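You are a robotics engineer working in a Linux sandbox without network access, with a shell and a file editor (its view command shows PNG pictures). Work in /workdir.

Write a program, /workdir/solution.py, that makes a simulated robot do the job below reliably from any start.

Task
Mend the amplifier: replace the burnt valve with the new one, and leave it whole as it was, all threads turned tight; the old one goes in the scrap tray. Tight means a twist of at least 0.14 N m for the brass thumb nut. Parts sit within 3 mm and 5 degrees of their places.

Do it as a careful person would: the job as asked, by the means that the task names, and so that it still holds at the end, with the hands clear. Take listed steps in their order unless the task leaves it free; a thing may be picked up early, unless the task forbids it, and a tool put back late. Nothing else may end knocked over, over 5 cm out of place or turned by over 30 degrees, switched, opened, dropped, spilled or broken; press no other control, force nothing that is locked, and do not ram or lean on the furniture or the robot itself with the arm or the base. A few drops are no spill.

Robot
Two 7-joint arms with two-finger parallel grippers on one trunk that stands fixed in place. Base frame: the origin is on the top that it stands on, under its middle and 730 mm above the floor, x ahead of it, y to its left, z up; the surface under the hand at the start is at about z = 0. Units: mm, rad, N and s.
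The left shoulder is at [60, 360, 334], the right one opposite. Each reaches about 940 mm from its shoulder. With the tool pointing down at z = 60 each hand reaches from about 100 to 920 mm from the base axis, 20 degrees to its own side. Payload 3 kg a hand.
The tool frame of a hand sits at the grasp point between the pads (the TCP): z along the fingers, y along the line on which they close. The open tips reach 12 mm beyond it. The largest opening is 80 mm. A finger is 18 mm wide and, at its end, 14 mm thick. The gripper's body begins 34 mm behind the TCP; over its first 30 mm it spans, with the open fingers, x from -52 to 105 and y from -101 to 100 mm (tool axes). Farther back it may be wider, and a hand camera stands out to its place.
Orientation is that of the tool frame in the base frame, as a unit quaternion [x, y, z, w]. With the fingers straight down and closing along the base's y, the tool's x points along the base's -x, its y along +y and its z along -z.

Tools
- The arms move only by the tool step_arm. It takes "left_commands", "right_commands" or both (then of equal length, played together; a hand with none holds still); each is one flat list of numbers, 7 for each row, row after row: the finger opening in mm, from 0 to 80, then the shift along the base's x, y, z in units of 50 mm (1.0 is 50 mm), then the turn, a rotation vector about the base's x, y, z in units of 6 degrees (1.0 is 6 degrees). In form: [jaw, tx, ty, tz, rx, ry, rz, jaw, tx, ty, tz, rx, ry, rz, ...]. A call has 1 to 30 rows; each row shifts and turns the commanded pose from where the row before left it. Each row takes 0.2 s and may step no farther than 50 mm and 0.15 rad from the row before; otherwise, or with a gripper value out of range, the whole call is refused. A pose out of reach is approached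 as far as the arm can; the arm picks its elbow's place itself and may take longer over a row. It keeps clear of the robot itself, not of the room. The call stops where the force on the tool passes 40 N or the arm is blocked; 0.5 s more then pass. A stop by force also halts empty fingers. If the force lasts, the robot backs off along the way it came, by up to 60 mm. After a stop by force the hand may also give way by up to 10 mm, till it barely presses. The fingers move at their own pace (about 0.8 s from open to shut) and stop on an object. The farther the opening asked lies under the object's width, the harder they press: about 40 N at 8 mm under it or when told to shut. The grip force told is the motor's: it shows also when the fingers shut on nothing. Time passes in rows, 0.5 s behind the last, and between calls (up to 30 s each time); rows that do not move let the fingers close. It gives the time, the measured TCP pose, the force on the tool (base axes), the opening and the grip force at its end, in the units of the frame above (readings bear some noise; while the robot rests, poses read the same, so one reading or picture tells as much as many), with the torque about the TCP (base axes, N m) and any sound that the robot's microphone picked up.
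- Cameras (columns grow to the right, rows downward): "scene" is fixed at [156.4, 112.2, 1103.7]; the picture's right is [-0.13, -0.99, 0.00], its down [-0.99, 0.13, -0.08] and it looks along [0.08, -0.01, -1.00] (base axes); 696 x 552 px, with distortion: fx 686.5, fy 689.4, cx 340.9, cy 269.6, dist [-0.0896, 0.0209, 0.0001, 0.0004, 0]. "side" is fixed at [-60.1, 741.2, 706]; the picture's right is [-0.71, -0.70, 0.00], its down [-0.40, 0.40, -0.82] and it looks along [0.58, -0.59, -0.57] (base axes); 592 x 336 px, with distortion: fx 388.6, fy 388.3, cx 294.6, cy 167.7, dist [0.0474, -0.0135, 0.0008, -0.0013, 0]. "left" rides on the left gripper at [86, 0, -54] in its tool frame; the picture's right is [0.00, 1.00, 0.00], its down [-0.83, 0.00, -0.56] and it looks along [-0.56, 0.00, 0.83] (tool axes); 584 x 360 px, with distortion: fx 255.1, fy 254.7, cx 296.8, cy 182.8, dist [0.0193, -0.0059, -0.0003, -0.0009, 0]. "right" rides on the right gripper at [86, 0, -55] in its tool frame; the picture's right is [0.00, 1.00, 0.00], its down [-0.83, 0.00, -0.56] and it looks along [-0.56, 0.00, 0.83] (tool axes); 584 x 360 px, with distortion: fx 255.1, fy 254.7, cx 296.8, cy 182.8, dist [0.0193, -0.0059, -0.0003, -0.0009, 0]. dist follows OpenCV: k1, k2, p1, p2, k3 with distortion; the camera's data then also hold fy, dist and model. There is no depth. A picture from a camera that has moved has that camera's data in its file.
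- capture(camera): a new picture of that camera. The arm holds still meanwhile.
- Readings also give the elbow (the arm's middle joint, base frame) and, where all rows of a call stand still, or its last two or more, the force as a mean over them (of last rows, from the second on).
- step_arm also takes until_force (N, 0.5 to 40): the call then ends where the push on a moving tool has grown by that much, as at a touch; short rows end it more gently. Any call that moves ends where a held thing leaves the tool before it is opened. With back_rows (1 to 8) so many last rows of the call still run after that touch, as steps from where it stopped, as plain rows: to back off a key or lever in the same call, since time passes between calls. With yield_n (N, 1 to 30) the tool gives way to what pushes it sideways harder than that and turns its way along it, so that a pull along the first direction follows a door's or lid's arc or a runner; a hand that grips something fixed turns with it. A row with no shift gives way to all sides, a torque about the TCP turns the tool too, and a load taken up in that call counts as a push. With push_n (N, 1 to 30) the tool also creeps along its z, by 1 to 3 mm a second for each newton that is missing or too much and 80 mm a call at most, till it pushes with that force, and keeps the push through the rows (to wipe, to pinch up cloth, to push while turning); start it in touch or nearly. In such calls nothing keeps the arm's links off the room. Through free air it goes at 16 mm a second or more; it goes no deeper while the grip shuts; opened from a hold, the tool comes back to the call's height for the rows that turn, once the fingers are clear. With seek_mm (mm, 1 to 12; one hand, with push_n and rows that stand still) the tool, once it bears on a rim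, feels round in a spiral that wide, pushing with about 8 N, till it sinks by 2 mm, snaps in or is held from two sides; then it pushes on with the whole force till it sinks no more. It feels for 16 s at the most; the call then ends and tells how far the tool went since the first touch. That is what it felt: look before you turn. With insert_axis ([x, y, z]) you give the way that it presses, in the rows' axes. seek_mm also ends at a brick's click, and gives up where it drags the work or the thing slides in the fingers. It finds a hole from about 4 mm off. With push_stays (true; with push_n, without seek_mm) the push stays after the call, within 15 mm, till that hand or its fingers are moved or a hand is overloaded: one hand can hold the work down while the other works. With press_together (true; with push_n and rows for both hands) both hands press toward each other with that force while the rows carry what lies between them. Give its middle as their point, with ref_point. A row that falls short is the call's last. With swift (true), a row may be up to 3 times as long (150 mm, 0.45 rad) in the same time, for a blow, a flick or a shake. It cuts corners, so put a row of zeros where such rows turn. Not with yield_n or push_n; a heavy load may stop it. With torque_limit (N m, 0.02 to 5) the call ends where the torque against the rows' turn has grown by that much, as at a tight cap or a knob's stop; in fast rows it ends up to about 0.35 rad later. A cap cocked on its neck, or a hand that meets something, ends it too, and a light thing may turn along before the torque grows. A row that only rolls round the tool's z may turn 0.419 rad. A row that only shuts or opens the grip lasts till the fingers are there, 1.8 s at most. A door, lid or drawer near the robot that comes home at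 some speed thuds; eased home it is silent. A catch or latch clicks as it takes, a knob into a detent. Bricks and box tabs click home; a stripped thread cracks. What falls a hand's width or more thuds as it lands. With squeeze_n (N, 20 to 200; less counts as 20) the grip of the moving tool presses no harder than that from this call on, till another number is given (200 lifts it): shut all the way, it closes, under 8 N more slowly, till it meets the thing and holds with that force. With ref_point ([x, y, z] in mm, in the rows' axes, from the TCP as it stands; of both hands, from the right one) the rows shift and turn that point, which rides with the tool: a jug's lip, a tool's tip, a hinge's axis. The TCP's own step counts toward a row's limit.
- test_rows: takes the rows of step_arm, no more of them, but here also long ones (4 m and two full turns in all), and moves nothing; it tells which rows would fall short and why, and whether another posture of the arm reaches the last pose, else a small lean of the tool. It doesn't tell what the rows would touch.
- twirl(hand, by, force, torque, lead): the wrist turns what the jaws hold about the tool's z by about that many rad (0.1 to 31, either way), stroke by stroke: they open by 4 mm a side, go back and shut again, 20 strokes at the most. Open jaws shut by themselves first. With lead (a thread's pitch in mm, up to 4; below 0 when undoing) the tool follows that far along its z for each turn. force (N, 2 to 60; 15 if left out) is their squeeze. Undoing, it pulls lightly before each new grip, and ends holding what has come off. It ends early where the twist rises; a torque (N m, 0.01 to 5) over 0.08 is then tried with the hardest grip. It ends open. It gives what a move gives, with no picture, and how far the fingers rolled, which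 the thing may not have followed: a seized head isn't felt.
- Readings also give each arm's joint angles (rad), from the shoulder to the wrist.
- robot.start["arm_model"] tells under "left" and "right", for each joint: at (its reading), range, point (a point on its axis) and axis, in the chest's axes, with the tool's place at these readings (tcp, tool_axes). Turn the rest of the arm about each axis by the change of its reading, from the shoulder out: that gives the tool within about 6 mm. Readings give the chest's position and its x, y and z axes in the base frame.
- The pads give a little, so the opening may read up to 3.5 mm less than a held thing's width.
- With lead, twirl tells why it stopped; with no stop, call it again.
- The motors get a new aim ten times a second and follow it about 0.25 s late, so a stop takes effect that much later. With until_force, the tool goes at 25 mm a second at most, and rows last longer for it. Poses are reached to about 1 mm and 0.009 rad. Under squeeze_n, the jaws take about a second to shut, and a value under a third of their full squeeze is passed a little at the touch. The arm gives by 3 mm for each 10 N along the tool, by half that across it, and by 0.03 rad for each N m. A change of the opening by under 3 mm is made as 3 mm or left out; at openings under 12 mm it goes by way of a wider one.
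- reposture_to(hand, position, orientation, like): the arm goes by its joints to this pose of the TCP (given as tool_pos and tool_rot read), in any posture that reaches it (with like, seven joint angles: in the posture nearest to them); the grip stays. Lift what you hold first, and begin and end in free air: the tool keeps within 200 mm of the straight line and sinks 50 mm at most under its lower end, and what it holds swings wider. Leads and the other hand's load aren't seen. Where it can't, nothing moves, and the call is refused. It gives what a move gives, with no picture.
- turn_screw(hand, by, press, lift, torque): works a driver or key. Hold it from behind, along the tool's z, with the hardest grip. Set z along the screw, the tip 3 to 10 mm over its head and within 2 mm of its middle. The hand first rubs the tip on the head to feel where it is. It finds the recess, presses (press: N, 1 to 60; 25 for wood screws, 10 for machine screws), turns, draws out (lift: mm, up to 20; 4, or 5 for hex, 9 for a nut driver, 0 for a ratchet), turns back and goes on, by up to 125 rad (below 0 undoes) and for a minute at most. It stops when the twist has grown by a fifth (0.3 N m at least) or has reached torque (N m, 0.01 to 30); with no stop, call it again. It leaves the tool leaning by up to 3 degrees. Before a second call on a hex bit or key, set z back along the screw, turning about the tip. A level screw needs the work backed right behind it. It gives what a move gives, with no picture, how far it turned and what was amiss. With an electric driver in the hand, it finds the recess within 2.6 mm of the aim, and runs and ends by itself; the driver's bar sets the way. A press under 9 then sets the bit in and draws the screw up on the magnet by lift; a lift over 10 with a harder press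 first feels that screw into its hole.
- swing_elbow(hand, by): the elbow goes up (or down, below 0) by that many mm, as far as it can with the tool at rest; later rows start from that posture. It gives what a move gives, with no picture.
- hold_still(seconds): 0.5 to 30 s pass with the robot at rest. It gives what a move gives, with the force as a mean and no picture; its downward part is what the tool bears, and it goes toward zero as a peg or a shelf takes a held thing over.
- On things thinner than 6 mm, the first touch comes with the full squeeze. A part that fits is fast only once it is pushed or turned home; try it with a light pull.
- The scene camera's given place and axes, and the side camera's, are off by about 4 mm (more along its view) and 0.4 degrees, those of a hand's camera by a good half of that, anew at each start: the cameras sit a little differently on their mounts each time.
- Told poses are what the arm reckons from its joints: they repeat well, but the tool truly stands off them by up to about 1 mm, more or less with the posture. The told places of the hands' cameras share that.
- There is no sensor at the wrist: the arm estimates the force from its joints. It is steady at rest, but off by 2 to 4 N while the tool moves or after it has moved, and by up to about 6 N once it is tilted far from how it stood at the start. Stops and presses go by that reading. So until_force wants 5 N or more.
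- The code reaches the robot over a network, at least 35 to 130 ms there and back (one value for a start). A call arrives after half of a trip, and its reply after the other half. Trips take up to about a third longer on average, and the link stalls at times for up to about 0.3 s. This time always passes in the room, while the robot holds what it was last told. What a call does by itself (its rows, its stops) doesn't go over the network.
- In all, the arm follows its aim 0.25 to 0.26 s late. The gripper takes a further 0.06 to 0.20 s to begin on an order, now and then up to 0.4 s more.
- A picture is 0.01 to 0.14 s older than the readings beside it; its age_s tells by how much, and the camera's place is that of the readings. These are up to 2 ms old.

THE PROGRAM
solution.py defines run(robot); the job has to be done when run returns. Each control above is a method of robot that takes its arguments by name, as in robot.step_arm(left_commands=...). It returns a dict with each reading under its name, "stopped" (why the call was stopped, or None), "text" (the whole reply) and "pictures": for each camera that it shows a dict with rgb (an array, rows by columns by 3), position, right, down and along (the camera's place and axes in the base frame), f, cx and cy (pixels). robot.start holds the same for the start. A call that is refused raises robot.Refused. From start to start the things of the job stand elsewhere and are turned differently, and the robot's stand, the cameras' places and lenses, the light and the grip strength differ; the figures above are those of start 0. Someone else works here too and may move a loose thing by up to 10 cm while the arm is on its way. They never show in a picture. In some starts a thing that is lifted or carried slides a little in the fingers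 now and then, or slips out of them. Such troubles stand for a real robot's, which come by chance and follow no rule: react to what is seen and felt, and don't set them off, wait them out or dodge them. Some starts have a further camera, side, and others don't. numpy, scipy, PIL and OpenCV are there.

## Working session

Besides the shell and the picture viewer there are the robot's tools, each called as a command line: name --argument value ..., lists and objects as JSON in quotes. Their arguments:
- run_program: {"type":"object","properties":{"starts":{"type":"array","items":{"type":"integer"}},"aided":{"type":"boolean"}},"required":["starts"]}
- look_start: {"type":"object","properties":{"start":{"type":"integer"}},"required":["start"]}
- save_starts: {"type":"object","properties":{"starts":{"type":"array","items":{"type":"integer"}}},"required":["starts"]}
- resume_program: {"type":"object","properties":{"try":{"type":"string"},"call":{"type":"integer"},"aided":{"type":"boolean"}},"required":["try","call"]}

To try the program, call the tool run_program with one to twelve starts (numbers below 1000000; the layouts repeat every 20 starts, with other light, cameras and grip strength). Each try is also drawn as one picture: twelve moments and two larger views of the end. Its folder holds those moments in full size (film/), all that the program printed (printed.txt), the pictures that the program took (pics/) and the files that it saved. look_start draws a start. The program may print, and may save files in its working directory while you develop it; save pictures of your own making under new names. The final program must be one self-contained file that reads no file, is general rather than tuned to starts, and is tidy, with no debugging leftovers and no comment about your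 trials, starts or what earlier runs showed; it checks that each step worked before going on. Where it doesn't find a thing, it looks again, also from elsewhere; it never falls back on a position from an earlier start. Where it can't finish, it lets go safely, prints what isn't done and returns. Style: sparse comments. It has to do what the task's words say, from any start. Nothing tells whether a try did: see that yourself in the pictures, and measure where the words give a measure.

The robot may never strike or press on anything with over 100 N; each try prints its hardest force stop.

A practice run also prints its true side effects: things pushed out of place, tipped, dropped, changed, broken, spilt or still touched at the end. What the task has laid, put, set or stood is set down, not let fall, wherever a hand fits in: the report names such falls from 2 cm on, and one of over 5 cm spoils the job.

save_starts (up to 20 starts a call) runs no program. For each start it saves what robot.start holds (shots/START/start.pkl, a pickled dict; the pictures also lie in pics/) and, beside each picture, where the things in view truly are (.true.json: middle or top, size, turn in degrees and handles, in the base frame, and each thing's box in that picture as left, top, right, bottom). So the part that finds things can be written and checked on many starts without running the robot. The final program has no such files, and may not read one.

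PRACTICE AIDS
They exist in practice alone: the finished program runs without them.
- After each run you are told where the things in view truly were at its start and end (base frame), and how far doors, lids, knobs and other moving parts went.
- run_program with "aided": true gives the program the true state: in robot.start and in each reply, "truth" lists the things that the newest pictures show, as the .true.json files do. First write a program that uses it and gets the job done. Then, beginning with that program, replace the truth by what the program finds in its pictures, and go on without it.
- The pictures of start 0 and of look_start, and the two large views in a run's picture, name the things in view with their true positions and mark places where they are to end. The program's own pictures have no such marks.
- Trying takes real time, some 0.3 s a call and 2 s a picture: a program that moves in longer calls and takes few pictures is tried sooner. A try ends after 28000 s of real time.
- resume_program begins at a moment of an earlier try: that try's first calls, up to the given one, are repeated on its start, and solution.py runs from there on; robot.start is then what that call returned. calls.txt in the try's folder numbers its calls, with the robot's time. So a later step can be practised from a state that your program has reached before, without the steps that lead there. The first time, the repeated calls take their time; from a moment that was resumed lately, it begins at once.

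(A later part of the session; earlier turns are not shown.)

View /workdir/v/m.png

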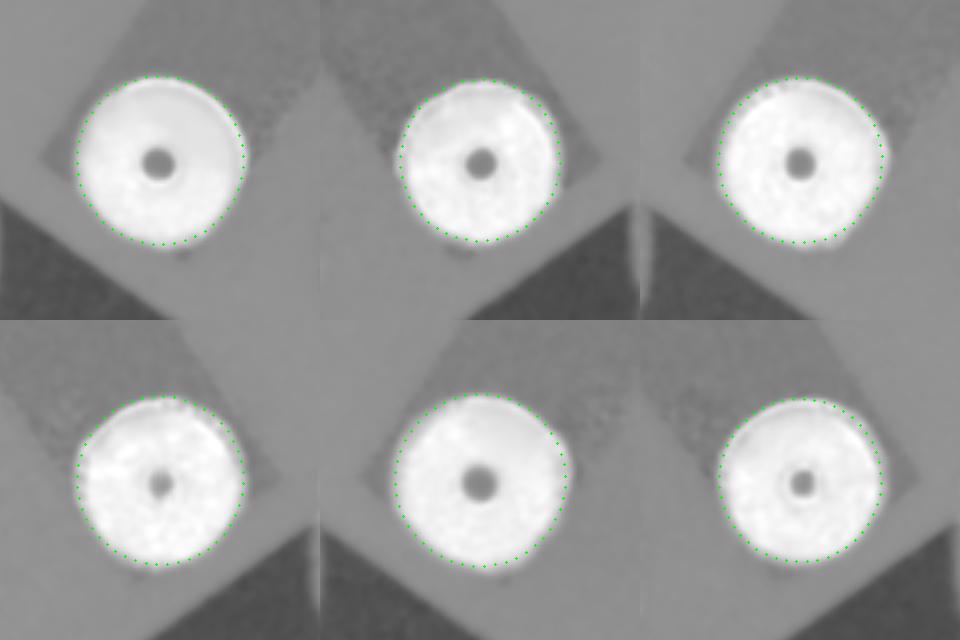

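```bash
cd /workdir && ls && cat build.sh && for f in src/*.py; do echo "=== $f"; cat $f; done
```

```text
__pycache__
body.py
build.sh
dbg.py
dev.py
geo.py
kin.py
last.sh
lib0.py
mont.py
pics
runs
shots
side.py
solution.py
src
srch.py
start0
t.py
v
#!/bin/bash
# build.sh exp | dev | final
cd /workdir
case $1 in
 exp) cat src/[a-e]_*.py dbg.py body.py > solution.py;;
 dev) cat src/[a-z]_*.py dbg.py > solution.py; [ -n "$2" ] && cat $2 >> solution.py;;
 final) cat src/[a-z]_*.py > solution.py;;
esac
python -m py_compile solution.py && wc -l solution.py
=== src/a_base.py
"""Replaces the burnt valve of the amplifier. Lengths in mm, angles in degrees."""
import cv2
import numpy as np
from scipy import ndimage
from scipy.optimize import least_squares
from scipy.spatial.transform import Rotation

X, Y, Z = np.eye(3)
DOWN = np.diag([-1.0, 1.0, -1.0])


class Stuck(Exception):
    pass


def turn(axis, angle):
    return Rotation.from_rotvec(np.radians(angle) * axis).as_matrix()


def rz(angle):
    return turn(Z, angle)


def ry(angle):
    return turn(Y, angle)


def rx(angle):
    return turn(X, angle)


def wrap(angle):
    return (angle + 180) % 360 - 180


def at(p, z):
    return np.array([p[0], p[1], z], float)


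def unit(v):
    return v / np.linalg.norm(v, axis=-1, keepdims=True)


def apart(a, b):
    return float(np.hypot(a[0] - b[0], a[1] - b[1]))


def bearing(v):
    return float(np.degrees(np.arctan2(v[1], v[0])))


def place(pose, points):
    """Points of a thing that stands at pose = (x, y, yaw), in the base frame."""
    return np.asarray(points, float) @ rz(pose[2]).T + at(pose, 0)


=== src/a_const.py
FINGER_PARTS = ([(-2, 13), (16, 13), (16, -12), (-2, -12)], [(-2, -8), (17, -8), (34, -36), (-2, -36)])
=== src/b_view.py
class View:
    """A picture of a hand camera, with the pose and opening of that hand."""

    def __init__(self, picture, tcp, axes, opening, offset, balance):
        self.rgb = (picture["rgb"] * balance).astype(np.float32)
        self.tcp, self.tool, self.opening = tcp, axes, opening
        self.eye = np.array(picture["position"], float) + axes @ offset
        self.axes = Rotation.from_matrix([picture[k] for k in ("right", "down", "along")]).as_matrix()
        self.focal = np.array([picture["f"], picture.get("fy", picture["f"])])
        self.centre = np.array([picture["cx"], picture["cy"]])
        self.dist = np.array(picture.get("dist", np.zeros(5)), float)
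        r, g, b = np.moveaxis(cv2.GaussianBlur(self.rgb, (0, 0), 0.8), 2, 0) + 6
        self.grey = (r + g + b) / 3
        self.light = np.log(self.grey)
        self.warm = (r - b) / (r + b)
        self.red = (r - g) / (r + g)
        self.free = self.beside_fingers()

    def beside_fingers(self):
        mask = np.ones(self.grey.shape, np.uint8)
        for side in (1, -1):
            for part in FINGER_PARTS:
                corners = [(x, side * (self.opening / 2 + y), z) for x in (-11, 11) for y, z in part]
                hull = cv2.convexHull(self.project(self.from_tool(corners)).astype(np.int32))
                cv2.fillConvexPoly(mask, hull, 0)
        mask[[0, -1]] = mask[:, [0, -1]] = 0
        return mask.astype(np.float32)

    def from_tool(self, points):
        return np.asarray(points, float) @ self.tool.T + self.tcp

    def project(self, points):
        p = (np.asarray(points, float) - self.eye) @ self.axes.T
        xy = np.clip(p[..., :2] / np.maximum(p[..., 2:], 1), -2, 2)
        x, y, (k1, k2, p1, p2, k3) = xy[..., 0], xy[..., 1], self.dist
        r = x * x + y * y
        bend = 1 + r * (k1 + r * (k2 + r * k3))
        u = x * bend + 2 * p1 * x * y + p2 * (r + 2 * x * x)
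        v = y * bend + 2 * p2 * x * y + p1 * (r + 2 * y * y)
        return np.stack([u, v], -1) * self.focal + self.centre

    @staticmethod
    def pixels(image, uv):
        return ndimage.map_coordinates(image, [uv[..., 1], uv[..., 0]], order=1)

    def sample(self, image, points):
        """Values of the image at these points; nan where they are out of sight."""
        uv = self.project(points)
        return np.where(self.pixels(self.free, uv) > 0.99, self.pixels(image, uv), np.nan)


def segment(a, b, step=3.0):
    """Pairs of near points along an edge that is brighter on its left, as the camera sees it."""
    a, b = np.array(a, float), np.array(b, float)
    count = max(2, int(np.linalg.norm(b - a) / step))
    points = a + (b - a) * (np.arange(count)[:, None] + 0.5) / count
    return np.stack([points, points + 0.2 * unit(b - a)], 1)


def rectangle(x0, x1, y0, y1, z, step=3.0, corner=0.0):
    c = corner
    return np.concatenate([segment((x0 + c, y0, z), (x1 - c, y0, z), step), segment((x1, y0 + c, z), (x1, y1 - c, z), step),
                           segment((x1 - c, y1, z), (x0 + c, y1, z), step), segment((x0, y1 - c, z), (x0, y0 + c, z), step)])


def ring(radius, z, count=48):
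    a = np.linspace(0, 2 * np.pi, count, endpoint=False)[:, None] + [0, 0.01]
    return np.stack([radius * np.cos(a), radius * np.sin(a), z + 0 * a], -1)


def fit_edges(view, image, outline, guess, reaches, contrast, spread=None, masked=True):
    """Fits outline(x) to the edges of the image. Returns x and the share of it that lies on an edge."""
    x = guess = np.array(guess, float)
    pull = np.zeros(len(x)) if spread is None else 1 / np.array(spread, float)
    for reach in reaches:
        uv = view.project(outline(x))
        normal = unit(uv[:, 1] - uv[:, 0])[:, ::-1] * [1, -1]
        steps = np.arange(-reach - 1, reach + 1.01, 0.5)
        line = uv[:, :1] + steps[:, None] * normal[:, None]
        profile = view.pixels(image, line)
        slope = profile[:, 4:] - profile[:, :-4]
        best = np.argmax(slope[:, 1:-1] * (1 - 0.4 * (steps[3:-3] / reach) ** 2), 1) + 1
        a, b, c = (slope[np.arange(len(best)), best + k] for k in (-1, 0, 1))
        shift = steps[best + 2] + 0.25 * np.clip((a - c) / np.minimum(a - 2 * b + c, -1e-6), -2, 2)
        seen = view.pixels(view.free if masked else np.ones_like(image), line).min(1) > 0.99
        good = seen & (b > contrast)
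        if good.sum() < 2 * len(x) + 2:
            return x, 0.0
        found, normal = (uv[:, 0] + shift[:, None] * normal)[good], normal[good]

        def misfit(x):
            return ((view.project(outline(x)[good, 0]) - found) * normal).sum(1)

        x = least_squares(lambda d: np.r_[misfit(x + d), (x + d - guess) * pull], 0 * x,
                          loss="cauchy", f_scale=max(0.5, reach / 4), max_nfev=25).x + x
    return x, float((np.abs(misfit(x)) < 1).sum() / max(seen.sum(), 0.4 * len(seen)))


def camera_offset(view):
    """How far the camera truly sits off its told place (tool axes), from the borders of the finger pads."""
    a, b = view.opening / 2 + 9.4, view.opening / 2 + 8.0
    borders = np.concatenate([segment((9.2, a, 6), (9.2, a, -4), 0.7), segment((7, b, -5.6), (-4, b, -5.6), 0.7),
                              segment((9.2, -a, -4), (9.2, -a, 6), 0.7), segment((-4, -b, -5.6), (7, -b, -5.6), 0.7)])
    span = np.arange(-9.0, 9.1)
    trials = np.stack(np.meshgrid(span, span, span), -1).reshape(-1, 1, 3)
    points = borders[::3, 0]
    outward = 0.9 * np.sign(points[:, 1:2]) * Y
    finger, pad = (view.pixels(view.light, view.project(view.from_tool(points + s * outward - trials))) for s in (1, -1))
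    guess = trials[np.argmax(np.minimum(finger - pad, 0.6).mean(1)), 0]
    return fit_edges(view, view.grey, lambda d: view.from_tool(borders - d), guess, (3, 2), 4, masked=False)


def white_balance(view):
    """Gains that make the white fingers grey."""
    spots = [(9.2, side * (view.opening / 2 + y), z) for side in (1, -1) for y in (10.8, 11.6) for z in range(-3, 6)]
    uv = view.project(view.from_tool(spots))
    colours = np.stack([view.pixels(view.rgb[..., k], uv) for k in range(3)], -1)
    colour = colours[np.argsort(colours.max(1))[:len(colours) // 2]].mean(0)
    return colour.mean() / colour


def silhouette(eye, a, b, radius, count=14):
    """The outline of the cylinder from a to b as seen from eye, with the cylinder on its left."""
    axis = unit(b - a)
    off = eye - a - axis * ((eye - a) @ axis)
    near, limb = unit(off), np.arccos(min(radius / np.linalg.norm(off), 1))
    across = np.cross(axis, near)

    def rim(angle):
        return radius * (np.cos(angle)[..., None] * near + np.sin(angle)[..., None] * across)

    share = (np.arange(count)[:, None] + 0.5) / count + [0, 0.01]
    parts = [a + (b - a) * share[..., None] + rim(np.array(side * limb)) for side in (1, -1)]
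    for end, facing in ((a, (eye - a) @ axis < 0), (b, (eye - b) @ axis > 0)):
        parts.append(end + rim(limb + 2 * (np.pi - limb) * share if facing else limb * (2 * share - 1)))
    edges = np.concatenate(parts)
    p = edges[:, 0]
    wrong = (np.cross(edges[:, 1] - p, (a + b) / 2 - p) * (eye - p)).sum(1) < 0
    edges[wrong, 1] = 2 * p[wrong] - edges[wrong, 1]
    return edges


=== src/e_arm.py
class Slipped(Exception):
    pass


class Arm:
    """One arm. aim and aim_axes are the pose that it was last told."""

    def __init__(self, robot, side, readings):
        self.robot, self.side, self.readings = robot, side, readings
        self.offset = np.zeros(3)
        self.balance = np.ones(3)
        self.jaw = 80.0
        self.held = None
        self.sync()

    def read(self, name):
        return np.array(self.readings[f"{self.side}_{name}"], float)

    @property
    def tcp(self):
        return self.read("tool_pos")

    @property
    def axes(self):
        return Rotation.from_quat(self.read("tool_rot")).as_matrix()

    @property
    def opening(self):
        return float(self.read("opening"))

    def sync(self):
        self.aim, self.aim_axes = self.tcp, self.axes

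    def call(self, name, **arguments):
        reply = getattr(self.robot, name)(**arguments)
        self.readings.update(reply)
        return reply

    def view(self):
        picture = self.call("capture", camera=self.side)["pictures"][self.side]
        return View(picture, self.tcp, self.axes, self.opening, self.offset, self.balance)

    def rows(self, poses):
        rows, (p0, axes0) = [], (self.aim, self.aim_axes)
        for p, axes in poses:
            spin = Rotation.from_matrix(axes @ axes0.T).as_rotvec(degrees=True)
            rows += [self.jaw, *(p - p0) / 50, *spin / 6]
            p0, axes0 = p, axes
        return {f"{self.side}_commands": [float(v) for v in rows]}

    def between(self, poses, step, swing):
        """The way through these poses, cut into steps."""
        way, (p0, axes0) = [], (self.aim, self.aim_axes)
        for p, axes in poses:
            spin = Rotation.from_matrix(axes @ axes0.T).as_rotvec()
            count = int(np.ceil(max(np.linalg.norm(p - p0) / step, np.degrees(np.linalg.norm(spin)) / swing, 1e-6)))
            way += [(p0 + (p - p0) * k / count, Rotation.from_rotvec(spin * k / count).as_matrix() @ axes0)
                    for k in range(1, count + 1)]
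            p0, axes0 = p, axes
        return way

    def reaches(self, poses):
        way = self.between(poses, 1000, 90)
        try:
            return "every row is in reach" in self.robot.test_rows(**self.rows(way))["text"]
        except self.robot.Refused:
            return False

    def follow(self, way, **options):
        """Runs the rows. Returns whether a stop that was asked for ended them."""
        for first in range(0, len(way), 30):
            part = [(self.aim, self.aim_axes)] + way[first:first + 30]
            reply = self.call("step_arm", **self.rows(part[1:]), **options)
            self.aim, self.aim_axes = part[-1]
            stop = reply["stopped"] or ""
            short = "out of reach" in reply["text"]
            self.heard = reply["text"].partition("heard:")[2].split("\n")[0]
            if "row's line" in stop:
                row = min(int(stop.partition("row ")[2].split()[0].strip(":")), len(part) - 1)
                start, along = part[row - 1][0], part[row][0] - part[row - 1][0]
                self.aim = start + along * ((self.tcp - start) @ along) / max(along @ along, 1e-9)
                self.aim_axes = part[row][1] if np.allclose(part[row][1], part[row - 1][1]) else self.axes
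            elif stop or short or "push_n" in options:
                self.sync()
            if self.held and self.opening < self.held - 6:
                self.held = None
                raise Slipped()
            asked = "row's line" in stop or "push_n" in options or "torque_limit" in options
            if short or (stop and not asked):
                raise Stuck(f"the {self.side} arm " + ("can't reach" if short else "was stopped"))
            if stop:
                return True
        return False

    def move(self, p=None, axes=None, step=40.0, swing=7.5, **options):
        pose = (self.aim if p is None else np.array(p, float), self.aim_axes if axes is None else axes)
        return self.follow(self.between([pose], step, swing), **options)

    def shift(self, by, **options):
        return self.move(self.aim + by, **options)

    def settle(self, p, axes=None):
        """Moves there and takes out what the readings show to be left over."""
        self.move(p, axes, step=20)
        p, axes = self.aim, self.aim_axes
        for _ in range(3):
            if apart(self.tcp, p) < 0.35 and Rotation.from_matrix(axes @ self.axes.T).magnitude() < 0.005:
                break
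            self.sync()
            self.move(p, axes)

    def rest(self, rows=1, **options):
        return self.follow([(self.aim, self.aim_axes)] * rows, **options)

    def open(self, jaw):
        self.held, self.jaw = None, float(jaw)
        self.rest()

    def grip(self, force):
        self.jaw = 0.0
        self.rest(squeeze_n=force)
        return self.opening
```

```bash
cd /workdir && cat dbg.py && echo ======= && cat dev.py && echo ======= && cat body.py && echo ====== && cat lib0.py && ls runs | tail -40
```

```text
# ---- development hooks ----
import pickle as _pk, sys as _sys
np.set_printoptions(precision=2, suppress=True, linewidth=220)
_LOG = []
def log(*a):
    if not _LOG: _LOG.append(open('log.txt', 'w'))
    print(*a, file=_LOG[0], flush=True)
def _where(skip=2):
    f, names = _sys._getframe(skip), []
    while f:
        n = f.f_code.co_name
        if n == 'run': break
        if not n.startswith(('_', '<')) and n not in ('follow', 'move', 'rest', 'shift', 'view', 'call'): names.append(n)
        f = f.f_back
    return names[::-1]
_N = [0]
_call = Arm.call
def _logged_call(self, name, **kw):
    reply = _call(self, name, **kw); _N[0] += 1
    w = _where()
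    if name == 'capture':
        p = reply['pictures'][self.side]
        fn = 'p%04d_%s_%s' % (_N[0], self.side[0], w[-1] if w else 'run')
        _pk.dump({**p, 'tcp': self.tcp, 'R': self.axes, 'opening': self.opening, 'offset': self.offset, 'balance': self.balance, 'truth': reply.get('truth'), 'where': w}, open(fn + '.pkl', 'wb'))
        log(_N[0], 'PIC', fn)
    else:
        extra = [l[:110] for l in reply['text'].split('\n') if not l.startswith(('left_', 'right_', 'chest', 'time_s', 'head pan', 'stops so'))]
        opts = {k: v for k, v in kw.items() if not k.endswith('commands') and name == 'step_arm'}
        log(_N[0], '%.1f' % reply['time_s'], self.side[0], '/'.join(w[-3:]), name if name != 'step_arm' else '', opts or '', 'at', self.tcp, 'F', self.read('force'), 'T', self.read('torque'), 'op', self.opening, self.read('grip_force'), 'j', self.read('joint angles'), extra or '')
    return reply
Arm.call = _logged_call
def now(readings, name): return [t for t in readings.get('truth') or [] if t['name'] == name and 'centre' in t]
=======
import glob,pickle,sys,os
import numpy as np
np.set_printoptions(precision=2,suppress=True,linewidth=200)
for f in sorted(glob.glob('/workdir/src/[a-z]_*.py')): exec(compile(open(f).read(),f,'exec'))
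def loadv(f,opening=None,offset=None):
    p=pickle.load(open(f,'rb'))
    v=View(p,p['tcp'],p['R'],p.get('opening',80) if opening is None else opening,p.get('offset',np.zeros(3)) if offset is None else offset,p.get('balance',np.ones(3))); v.truth=p.get('truth'); v.pic=p
    return v
def tr(v,name): return [t for t in v.truth if t['name']==name and 'centre' in t]
def draw(v,pts,sc=4,half=None,img=None,col=(0,255,0),label=None):
    uv=v.project(np.asarray(pts,float).reshape(-1,3)); c=(uv.min(0)+uv.max(0))/2
    half=half or int((uv.max(0)-uv.min(0)).max()/2+10)
    hx,hy=(half,half) if np.isscalar(half) else half
    M=np.array([[sc,0,sc*(hx-c[0])],[0,sc,sc*(hy-c[1])]],float)
    src=v.rgb[...,::-1] if img is None else img
    im=cv2.warpAffine(np.clip(src,0,255).astype(np.uint8),M,(int(2*hx*sc),int(2*hy*sc)),flags=cv2.INTER_CUBIC)
    if im.ndim==2: im=cv2.cvtColor(im,cv2.COLOR_GRAY2BGR)
    for u in uv@M[:,:2].T+M[:,2]: cv2.circle(im,(int(round(u[0])),int(round(u[1]))),1,col,-1)
    if label: cv2.putText(im,label,(3,12),0,.42,(0,255,255),1)
    return im
def sheet(ims,cols,out='/workdir/v/m.png'):
    h=max(i.shape[0] for i in ims);w=max(i.shape[1] for i in ims)
    ims=[cv2.copyMakeBorder(i,0,h-i.shape[0],0,w-i.shape[1],0) for i in ims]
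    while len(ims)%cols: ims.append(ims[0]*0)
    cv2.imwrite(out,np.vstack([np.hstack(ims[i:i+cols]) for i in range(0,len(ims),cols)]))
=======
def over(s,phi,t=36): return rz(-s*(90-phi))@ry(-t)@DOWN@rz(180)
def run(robot):
    rd=dict(robot.start); L,R=Arm(robot,'left',rd),Arm(robot,'right',rd)
    y0=now(rd,'valve cage')[0]['centre'][1]
    for A,y in ((L,330),(R,-120)):
        A.jaw=50.; A.move([355,y,370],ry(34)@DOWN); A.rest()
        A.offset=camera_offset(A.view())[0]; A.balance=white_balance(A.view()); log('cal',A.offset,A.balance)
    L.move([340,y0+520,450],DOWN)
    R.move([340,y0,330],ry(34)@DOWN); R.view()
    for A,s in ((R,1),(L,-1)):
        if s<0: R.move([400,y0,330],DOWN); R.move([400,-300,400]); R.move([400,-520,430])
        A.move([400,y0,330],DOWN); nut=np.array([352.3,y0+s*124,80.5]); A.jaw=32.
        A.move(nut+Z*150,over(s,35)); A.view(); A.settle(nut+Z*40); A.view(); A.settle(nut+Z*15); A.view(); A.settle(nut); A.view()
        a,b=(50,20) if s>0 else (20,50)
        def tz(): A.rest(4); return A.read('torque')[2]
        def yaw(): A.view(); return [t['yaw'] for t in now(rd,'brass thumb nut') if (t['centre'][1]-y0)*s>0]
        for it in range(7):
            hold=it not in (0,5)
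            if it==6:
                A.move(axes=over(s,b)); A.grip(40); A.move(axes=over(s,a),swing=4); A.open(32);A.move(axes=over(s,b)); A.grip(40); A.move(axes=over(s,a),swing=4); A.open(32)
            A.move(axes=over(s,a))
            if hold: A.grip(40)
            t0=tz(); stop=A.move(axes=over(s,b),swing=4 if it!=3 else 1.5,**({'torque_limit':.2} if it==4 else {})); t1=A.read('torque')[2]; t2=tz(); g=A.read('grip_force'); w=yaw(); A.open(32); t3=tz()
            log('TW',s,it,hold,'before %.2f end %.2f still %.2f open %.2f'%(t0,t1,t2,t3),g,stop,w)
        A.move(axes=over(s,35)); A.shift(Z*150)
======
import numpy as np, cv2, pickle
from scipy.spatial.transform import Rotation as Rot
np.set_printoptions(precision=2, suppress=True, linewidth=220)
DOWN = np.diag([-1.0, 1.0, -1.0])
Z = np.array([0,0,1.]); QUIET=[False]
def rz(d): return Rot.from_euler('z', d, degrees=True).as_matrix()
def ry(d): return Rot.from_euler('y', d, degrees=True).as_matrix()
def rx(d): return Rot.from_euler('x', d, degrees=True).as_matrix()
def lean(psi, t): return rz(psi-180)@ry(-t)@DOWN
def truth(robot, name):
    return [t for t in robot.start['truth'] if t['name']==name and 'centre' in t]
class Arm:
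    def __init__(s, robot, side, st):
        s.r, s.side, s.st = robot, side, st
        s.jaw = 0.0 if s.get('grip_force')>5 else min(80,s.get('opening'))
        s.sync()
    def sync(s): s.p, s.Rc = s.pos, s.R
    def get(s, k): return s.st['last'][s.side+'_'+k]
    @property
    def pos(s): return np.array(s.get('tool_pos'), float)
    @property
    def R(s): return Rot.from_quat(s.get('tool_rot')).as_matrix()
    def call(s, name, **kw):
        o = getattr(s.r, name)(**kw)
        s.st['last'] = {**s.st['last'], **o}
        return o
    def log(s, tag, o):
        extra=[l for l in o['text'].split('\n') if not l.startswith(('left_','right_','chest','time_s','left joints','right joints'))]
        if not QUIET[0] or extra: print('%.1f'%o['time_s'], s.side[0], tag, 'cmd', s.p, 'at', s.pos, 'rerr %.2f'%np.degrees(Rot.from_matrix(s.Rc@s.R.T).magnitude()), 'F', s.get('force'), 'T', s.get('torque'), 'op', s.get('opening'), s.get('grip_force'), 'j', np.array(s.get('joint angles')), [e[:60] for e in extra if not e.startswith("stops so")] or "")
    def path(s, pts, tag='path', **kw):
        for i in range(0, len(pts), 30):
            rows=[]; line=[(s.p,s.Rc)]
            for jaw,p,R in pts[i:i+30]:
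                rows+=[jaw,*((p-s.p)/50),*(Rot.from_matrix(R@s.Rc.T).as_rotvec()/np.radians(6))]
                s.p,s.Rc,s.jaw=np.array(p,float),R,jaw; line.append((s.p,R))
            o=s.call('step_arm', **{s.side+'_commands':[float(x) for x in rows]}, **kw)
            if o['stopped']:
                if "row's line" in o['stopped']:
                    k=int(o['stopped'].split('row ')[1].split()[0].strip(':'))
                    (a,Ra),(b,Rb)=line[k-1],line[k]; d=b-a
                    if np.linalg.norm(d)>1e-6: s.p=a+d*((s.pos-a)@d)/(d@d)
                    else: s.p=a
                    s.Rc=Rb if np.allclose(Ra,Rb) else s.R
                else: s.sync()
                break
            if 'out of reach' in o['text']: s.sync(); break
        s.log(tag,o)
        if 'out of reach' in o['text'] or (o['stopped'] and not ({'until_force','torque_limit','seek_mm','push_n'}&set(kw))): raise SystemExit('halt')
        return o
    def line(s, p, R, jaw, step=40, ang=0.13, p0=None, R0=None):
        p0=s.p if p0 is None else p0; R0=s.Rc if R0 is None else R0
        d=np.asarray(p,float)-p0; w=Rot.from_matrix(R@R0.T).as_rotvec()
        n=int(max(1,np.ceil(np.linalg.norm(d)/step),np.ceil(np.linalg.norm(w)/ang)))
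        return [(jaw,p0+d*k/n,Rot.from_rotvec(w*k/n).as_matrix()@R0) for k in range(1,n+1)]
    def move(s, p=None, R=None, jaw=None, step=40, ang=0.13, **kw):
        return s.path(s.line(s.p if p is None else p, s.Rc if R is None else R, s.jaw if jaw is None else jaw, step, ang), 'move', **kw)
    def by(s, d, **kw): return s.move(s.p+d, **kw)
    def grip(s, jaw, **kw): return s.path([(jaw,s.p,s.Rc)], 'grip', **kw)
    def still(s, n=3, **kw): return s.path([(s.jaw,s.p,s.Rc)]*n, 'still', **kw)
    def shot(s, name=None, cam=None):
        cam = cam or s.side
        o = s.call('capture', camera=cam)
        p = o['pictures'][cam]
        if name:
            cv2.imwrite(name+'.png', p['rgb'][..., ::-1])
            pickle.dump({**p, 'tcp': s.pos, 'R': s.R, 'truth': o.get('truth')}, open(name+'.pkl', 'wb'))
        return p
    def look(s, target, dist, R, **kw):
        along = R@np.array([-0.562,0,0.827])
        cam = np.asarray(target,float)-dist*along
        return s.move(cam-R@np.array([86,0,-54.5]), R, **kw)
def now(st,name):
    return [t for t in st['last']['truth'] if t['name']==name and 'centre' in t]
def over(s,phi,t=36): return lean(180-s*(90-phi),t)@rz(180)
def roll(arm,nut,R,sense,cycles):
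    v=R[:,1]; u=-R[:,2]*[1,1,0]; u/=np.linalg.norm(u); c=nut+2*u
    arm.move(nut,R,jaw=32); arm.grip(24)
    pts=[(24,c-sense*np.cross(Z,v)*7,R)]
    for cyc in range(cycles):
        for sg in (1,-1):
            d=-sg*v; tang=sense*np.cross(Z,sg*v)
            pts+=[(24,c-tang*7+d*3.7,R),(24,c+tang*7+d*3.7,R)]
    arm.path(pts+[(24,pts[-1][1]-d*3.7,R),(24,nut,R)],'roll')
005_start0
006_start0
007_start0
008_start0
009_start0
010_start0
011_start0
012_start0
013_start0
014_start0
015_start0
016_start0
017_start0
018_start0
019_start0
020_start0
021_start0
022_start0
023_start0
024_start0
025_start0
026_start29
026_start30
026_start31
026_start34
026_start37
026_start38
026_start49
026_start50
026_start51
026_start54
026_start57
026_start58
027_start20
027_start23
027_start45
027_start66
028_start20
028_start23
028_start45
```

```bash
cd /workdir && ls runs/026_start29 runs/028_start20 runs/025_start0 runs/024_start0 runs/023_start0 | head -300; cat mont.py; cat kin.py; nproc; free -g
```

```text
runs/023_start0:
calls.txt
film
film.png
ft1.pkl
ft1.png
pics
printed.txt
solution.py
st-1a.pkl
st-1a.png
st-1b.pkl
st-1b.png
st-1c.pkl
st-1c.png
st1a.pkl
st1a.png
st1b.pkl
st1b.png
st1c.pkl
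st1c.png

runs/024_start0:
c0.pkl
c0.png
c1.pkl
c1.png
c2.pkl
c2.png
c3.pkl
c3.png
c4.pkl
c4.png
c5.pkl
c5.png
calls.txt
film
film.png
pics
printed.txt
solution.py

runs/025_start0:
c6.pkl
c6.png
calls.txt
end.pkl
end.png
film
film.png
m-1_0.pkl
m-1_0.png
m-1_150.pkl
m-1_150.png
m-1_40.pkl
m-1_40.png
m-1_g.pkl
m-1_g.png
m-1_ov.pkl
m-1_ov.png
m-1_s.pkl
m-1_s.png
m-1_t.pkl
m-1_t.png
m-1_up.pkl
m-1_up.png
m1_0.pkl
m1_0.png
m1_150.pkl
m1_150.png
m1_40.pkl
m1_40.png
m1_g.pkl
m1_g.png
m1_ov.pkl
m1_ov.png
m1_s.pkl
m1_s.png
m1_t.pkl
m1_t.png
m1_up.pkl
m1_up.png
pics
printed.txt
q-1_0.pkl
q-1_0.png
q-1_1.pkl
q-1_1.png
q-1_2.pkl
q-1_2.png
q-1_3.pkl
q-1_3.png
q-1_4.pkl
q-1_4.png
q-1_5.pkl
q-1_5.png
q-1_6.pkl
q-1_6.png
q1_0.pkl
q1_0.png
q1_1.pkl
q1_1.png
q1_2.pkl
q1_2.png
q1_3.pkl
q1_3.png
q1_4.pkl
q1_4.png
q1_5.pkl
q1_5.png
q1_6.pkl
q1_6.png
solution.py

runs/026_start29:
calls.txt
fL0.pkl
fL0.png
fL20.pkl
fL20.png
fL50.pkl
fL50.png
fL80.pkl
fL80.png
fR0.pkl
fR0.png
fR20.pkl
fR20.png
fR50.pkl
fR50.png
fR80.pkl
fR80.png
film
film.png
pics
printed.txt
solution.py
svL.pkl
svL.png
svL2.pkl
svL2.png
svR.pkl
svR.png
v0a.pkl
v0a.png
v200.pkl
v200.png

runs/028_start20:
calls.txt
film
film.png
log.txt
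p0003_l_run.pkl
p0004_l_run.pkl
p0007_r_run.pkl
p0008_r_run.pkl
p0011_r_run.pkl
p0014_r_run.pkl
p0019_r_run.pkl
p0022_r_run.pkl
p0024_r_run.pkl
p0029_r_yaw.pkl
p0037_r_yaw.pkl
p0045_r_yaw.pkl
p0053_r_yaw.pkl
p0061_r_yaw.pkl
p0068_r_yaw.pkl
p0084_r_yaw.pkl
p0094_l_run.pkl
p0099_l_run.pkl
p0104_l_run.pkl
p0109_l_run.pkl
p0114_l_yaw.pkl
p0122_l_yaw.pkl
p0130_l_yaw.pkl
p0138_l_yaw.pkl
p0146_l_yaw.pkl
p0153_l_yaw.pkl
p0169_l_yaw.pkl
pics
printed.txt
solution.py
import sys,cv2,numpy as np
# usage: mont.py out cols scale files...
out,cols,sc=sys.argv[1],int(sys.argv[2]),float(sys.argv[3])
ims=[]
for f in sys.argv[4:]:
    im=cv2.imread(f)
    im=cv2.resize(im,None,fx=sc,fy=sc,interpolation=cv2.INTER_CUBIC if sc>1 else cv2.INTER_AREA)
    cv2.putText(im,'/'.join(f.split('/')[-2:])[:-4],(5,15),0,0.45,(0,255,255),1)
    ims.append(im)
h=max(i.shape[0] for i in ims);w=max(i.shape[1] for i in ims)
ims=[cv2.copyMakeBorder(i,0,h-i.shape[0],0,w-i.shape[1],0) for i in ims]
while len(ims)%cols: ims.append(np.zeros_like(ims[0]))
cv2.imwrite(out,np.vstack([np.hstack(ims[r:r+cols]) for r in range(0,len(ims),cols)]))
import numpy as np, pickle
from scipy.spatial.transform import Rotation as Rot
from scipy.optimize import least_squares
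from lib0 import *
S=pickle.load(open('/workdir/shots/0/start.pkl','rb'))
def rot(a,t):
    K=np.array([[0,-a[2],a[1]],[a[2],0,-a[0]],[-a[1],a[0],0]]); return np.eye(3)+np.sin(t)*K+(1-np.cos(t))*K@K
class Kin:
    def __init__(s,side):
        m=S['arm_model'][side]; o=np.array(S['chest position'])
        s.at=np.array(m['at']); s.lo,s.hi=np.array(m['range']).T; s.pt=np.array(m['point'])+o
        s.ax=np.array(m['axis']); s.ax/=np.linalg.norm(s.ax,axis=1)[:,None]; s.tcp=np.array(m['tcp'])+o; s.R=np.array(m['tool_axes']).T
    def fk(s,q):
        R=np.eye(3);t=np.zeros(3);P=[];A=[]
        for i in range(7):
            P.append(R@s.pt[i]+t);A.append(R@s.ax[i])
            Q=rot(s.ax[i],q[i]-s.at[i]); t=t+R@(s.pt[i]-Q@s.pt[i]); R=R@Q
        return R@s.tcp+t,R@s.R,np.array(P),np.array(A)
    def ik(s,p,R,q0,push=0.0,it=60):
        q=np.array(q0,float)
        for k in range(it):
            x,Rc,P,A=s.fk(q)
            e=np.r_[(p-x)/300,Rot.from_matrix(R@Rc.T).as_rotvec()]
            J=np.r_[np.cross(A,x-P).T/300,A.T]
            Ji=J.T@np.linalg.inv(J@J.T+1e-4*np.eye(6))
            d=Ji@e
            if push and k<it-10:
                g=np.exp(-(q-s.lo)/.2)-np.exp(-(s.hi-q)/.2)
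                d+=(np.eye(7)-Ji@J)@g*push
            d*=min(1,.3/max(np.abs(d).max(),1e-9))
            q=np.clip(q+d,s.lo,s.hi)
            if not push and np.abs(e).max()<1e-4: break
        return q,np.abs(e).max()
    def margin(s,q): return np.minimum(q-s.lo,s.hi-q)
2
               total        used        free      shared  buff/cache   available
Mem:               3           0           3           0           0           3
Swap:              0           0           0
```

View /workdir/start0/pics/000_scene.png

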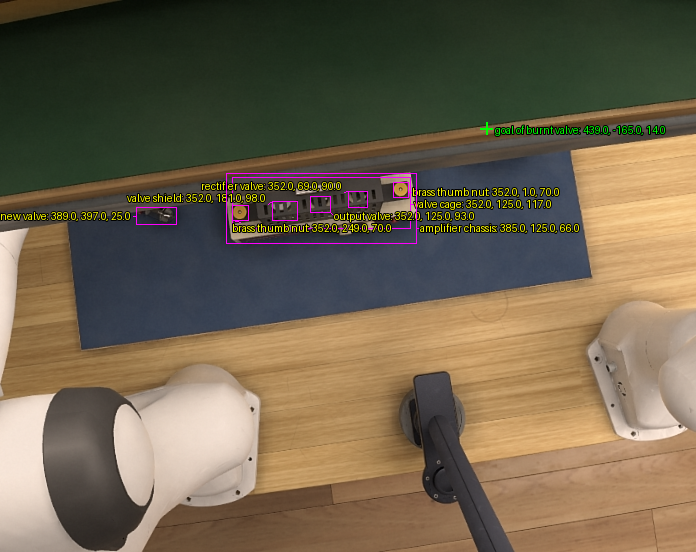

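```bash
cd /workdir && python mont.py v/m.png 3 1 runs/026_start29/svL.png runs/026_start29/svL2.png runs/026_start29/svR.png runs/026_start38/svL.png runs/026_start38/svL2.png runs/026_start38/svR.png runs/026_start51/svL.png runs/026_start51/svL2.png runs/026_start51/svR.png; sed -n '/^def run/,$p' runs/026_start29/solution.py; ls runs/026_start38
```

```text
def run(robot):
    st = {'last': dict(robot.start)}
    L, Rr = Arm(robot,'left',st), Arm(robot,'right',st)
    QUIET[0]=True
    def tell(tag):
        print(tag,'%.0f'%st['last']['time_s'],[(t['name'][:5],t['centre'],t['yaw'],t['tilt']) for n in ('new valve','scrap tray','amplifier chassis') for t in now(st,n)], 'op',L.get('opening'),L.get('grip_force'))
    S=ry(34)@DOWN
    tell('start')
    L.look([400,330,0],470,S); L.shot('svL'); tell('svL')
    Rr.look([400,-120,0],470,S); Rr.shot('svR'); tell('svR')
    for A,n in ((L,'L'),(Rr,'R')):
        for j in (50,20,0,80): A.grip(j); A.shot(f'f{n}{j}')
    L.shot('svL2'); tell('svL2')
    v=now(st,'new valve')[0]; c=np.array(v['centre'])
    L.look(c,200,S); L.shot('v200'); tell('v200')
    for rep in range(2):
        for k in range(3):
            v=now(st,'new valve')[0]; c=np.array(v['centre']); g=v['yaw']; a=rz(g)[:,0]
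            w=(g+135)%180-135
            R=rz(w)@DOWN
            L.move(c+Z*110,rz(w/2)@DOWN,jaw=44); L.move(R=R); L.shot(f'v{rep}a'); tell('above')
            L.move(c+Z*50); L.shot(f'v{rep}b'); tell('near')
            if np.linalg.norm(np.array(now(st,'new valve')[0]['centre'])-c)<3: break
            L.by(Z*60)
        L.move([*(c+a*8)[:2],30],step=15); L.shot(f'v{rep}c'); tell('at'); L.grip(0,squeeze_n=30); L.shot(f'v{rep}d'); tell('grip')
        p0=L.p.copy()
        try:
            for i,d in enumerate(([0,0,25],[0,0,60],[0,0,130],[60,60,130],[60,120,60],[0,0,40],[0,0,6])):
                L.move(p0+d,step=20); L.shot(f'v{rep}e{i}'); t=now(st,'new valve')
                print('  rel',d,[(np.array(x['centre'])-L.pos,x['yaw'],x['tilt']) for x in t],L.get('opening'),L.get('grip_force'))
        except SystemExit:
            print(st['last']['text'][-300:]); L.shot('drop'); tell('drop'); L.grip(44); L.move([*L.p[:2],150]); L.shot('drop2'); tell('drop2'); continue
        L.move(p0-Z*3,until_force=5,step=6); L.grip(44); L.by(Z*80); L.shot(); tell('down')
calls.txt
fL0.pkl
fL0.png
fL20.pkl
fL20.png
fL50.pkl
fL50.png
fL80.pkl
fL80.png
fR0.pkl
fR0.png
fR20.pkl
fR20.png
fR50.pkl
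fR50.png
fR80.pkl
fR80.png
film
film.png
pics
printed.txt
solution.py
svL.pkl
svL.png
svL2.pkl
svL2.png
svR.pkl
svR.png
v0a.pkl
v0a.png
v0b.pkl
v0b.png
v200.pkl
v200.png
```

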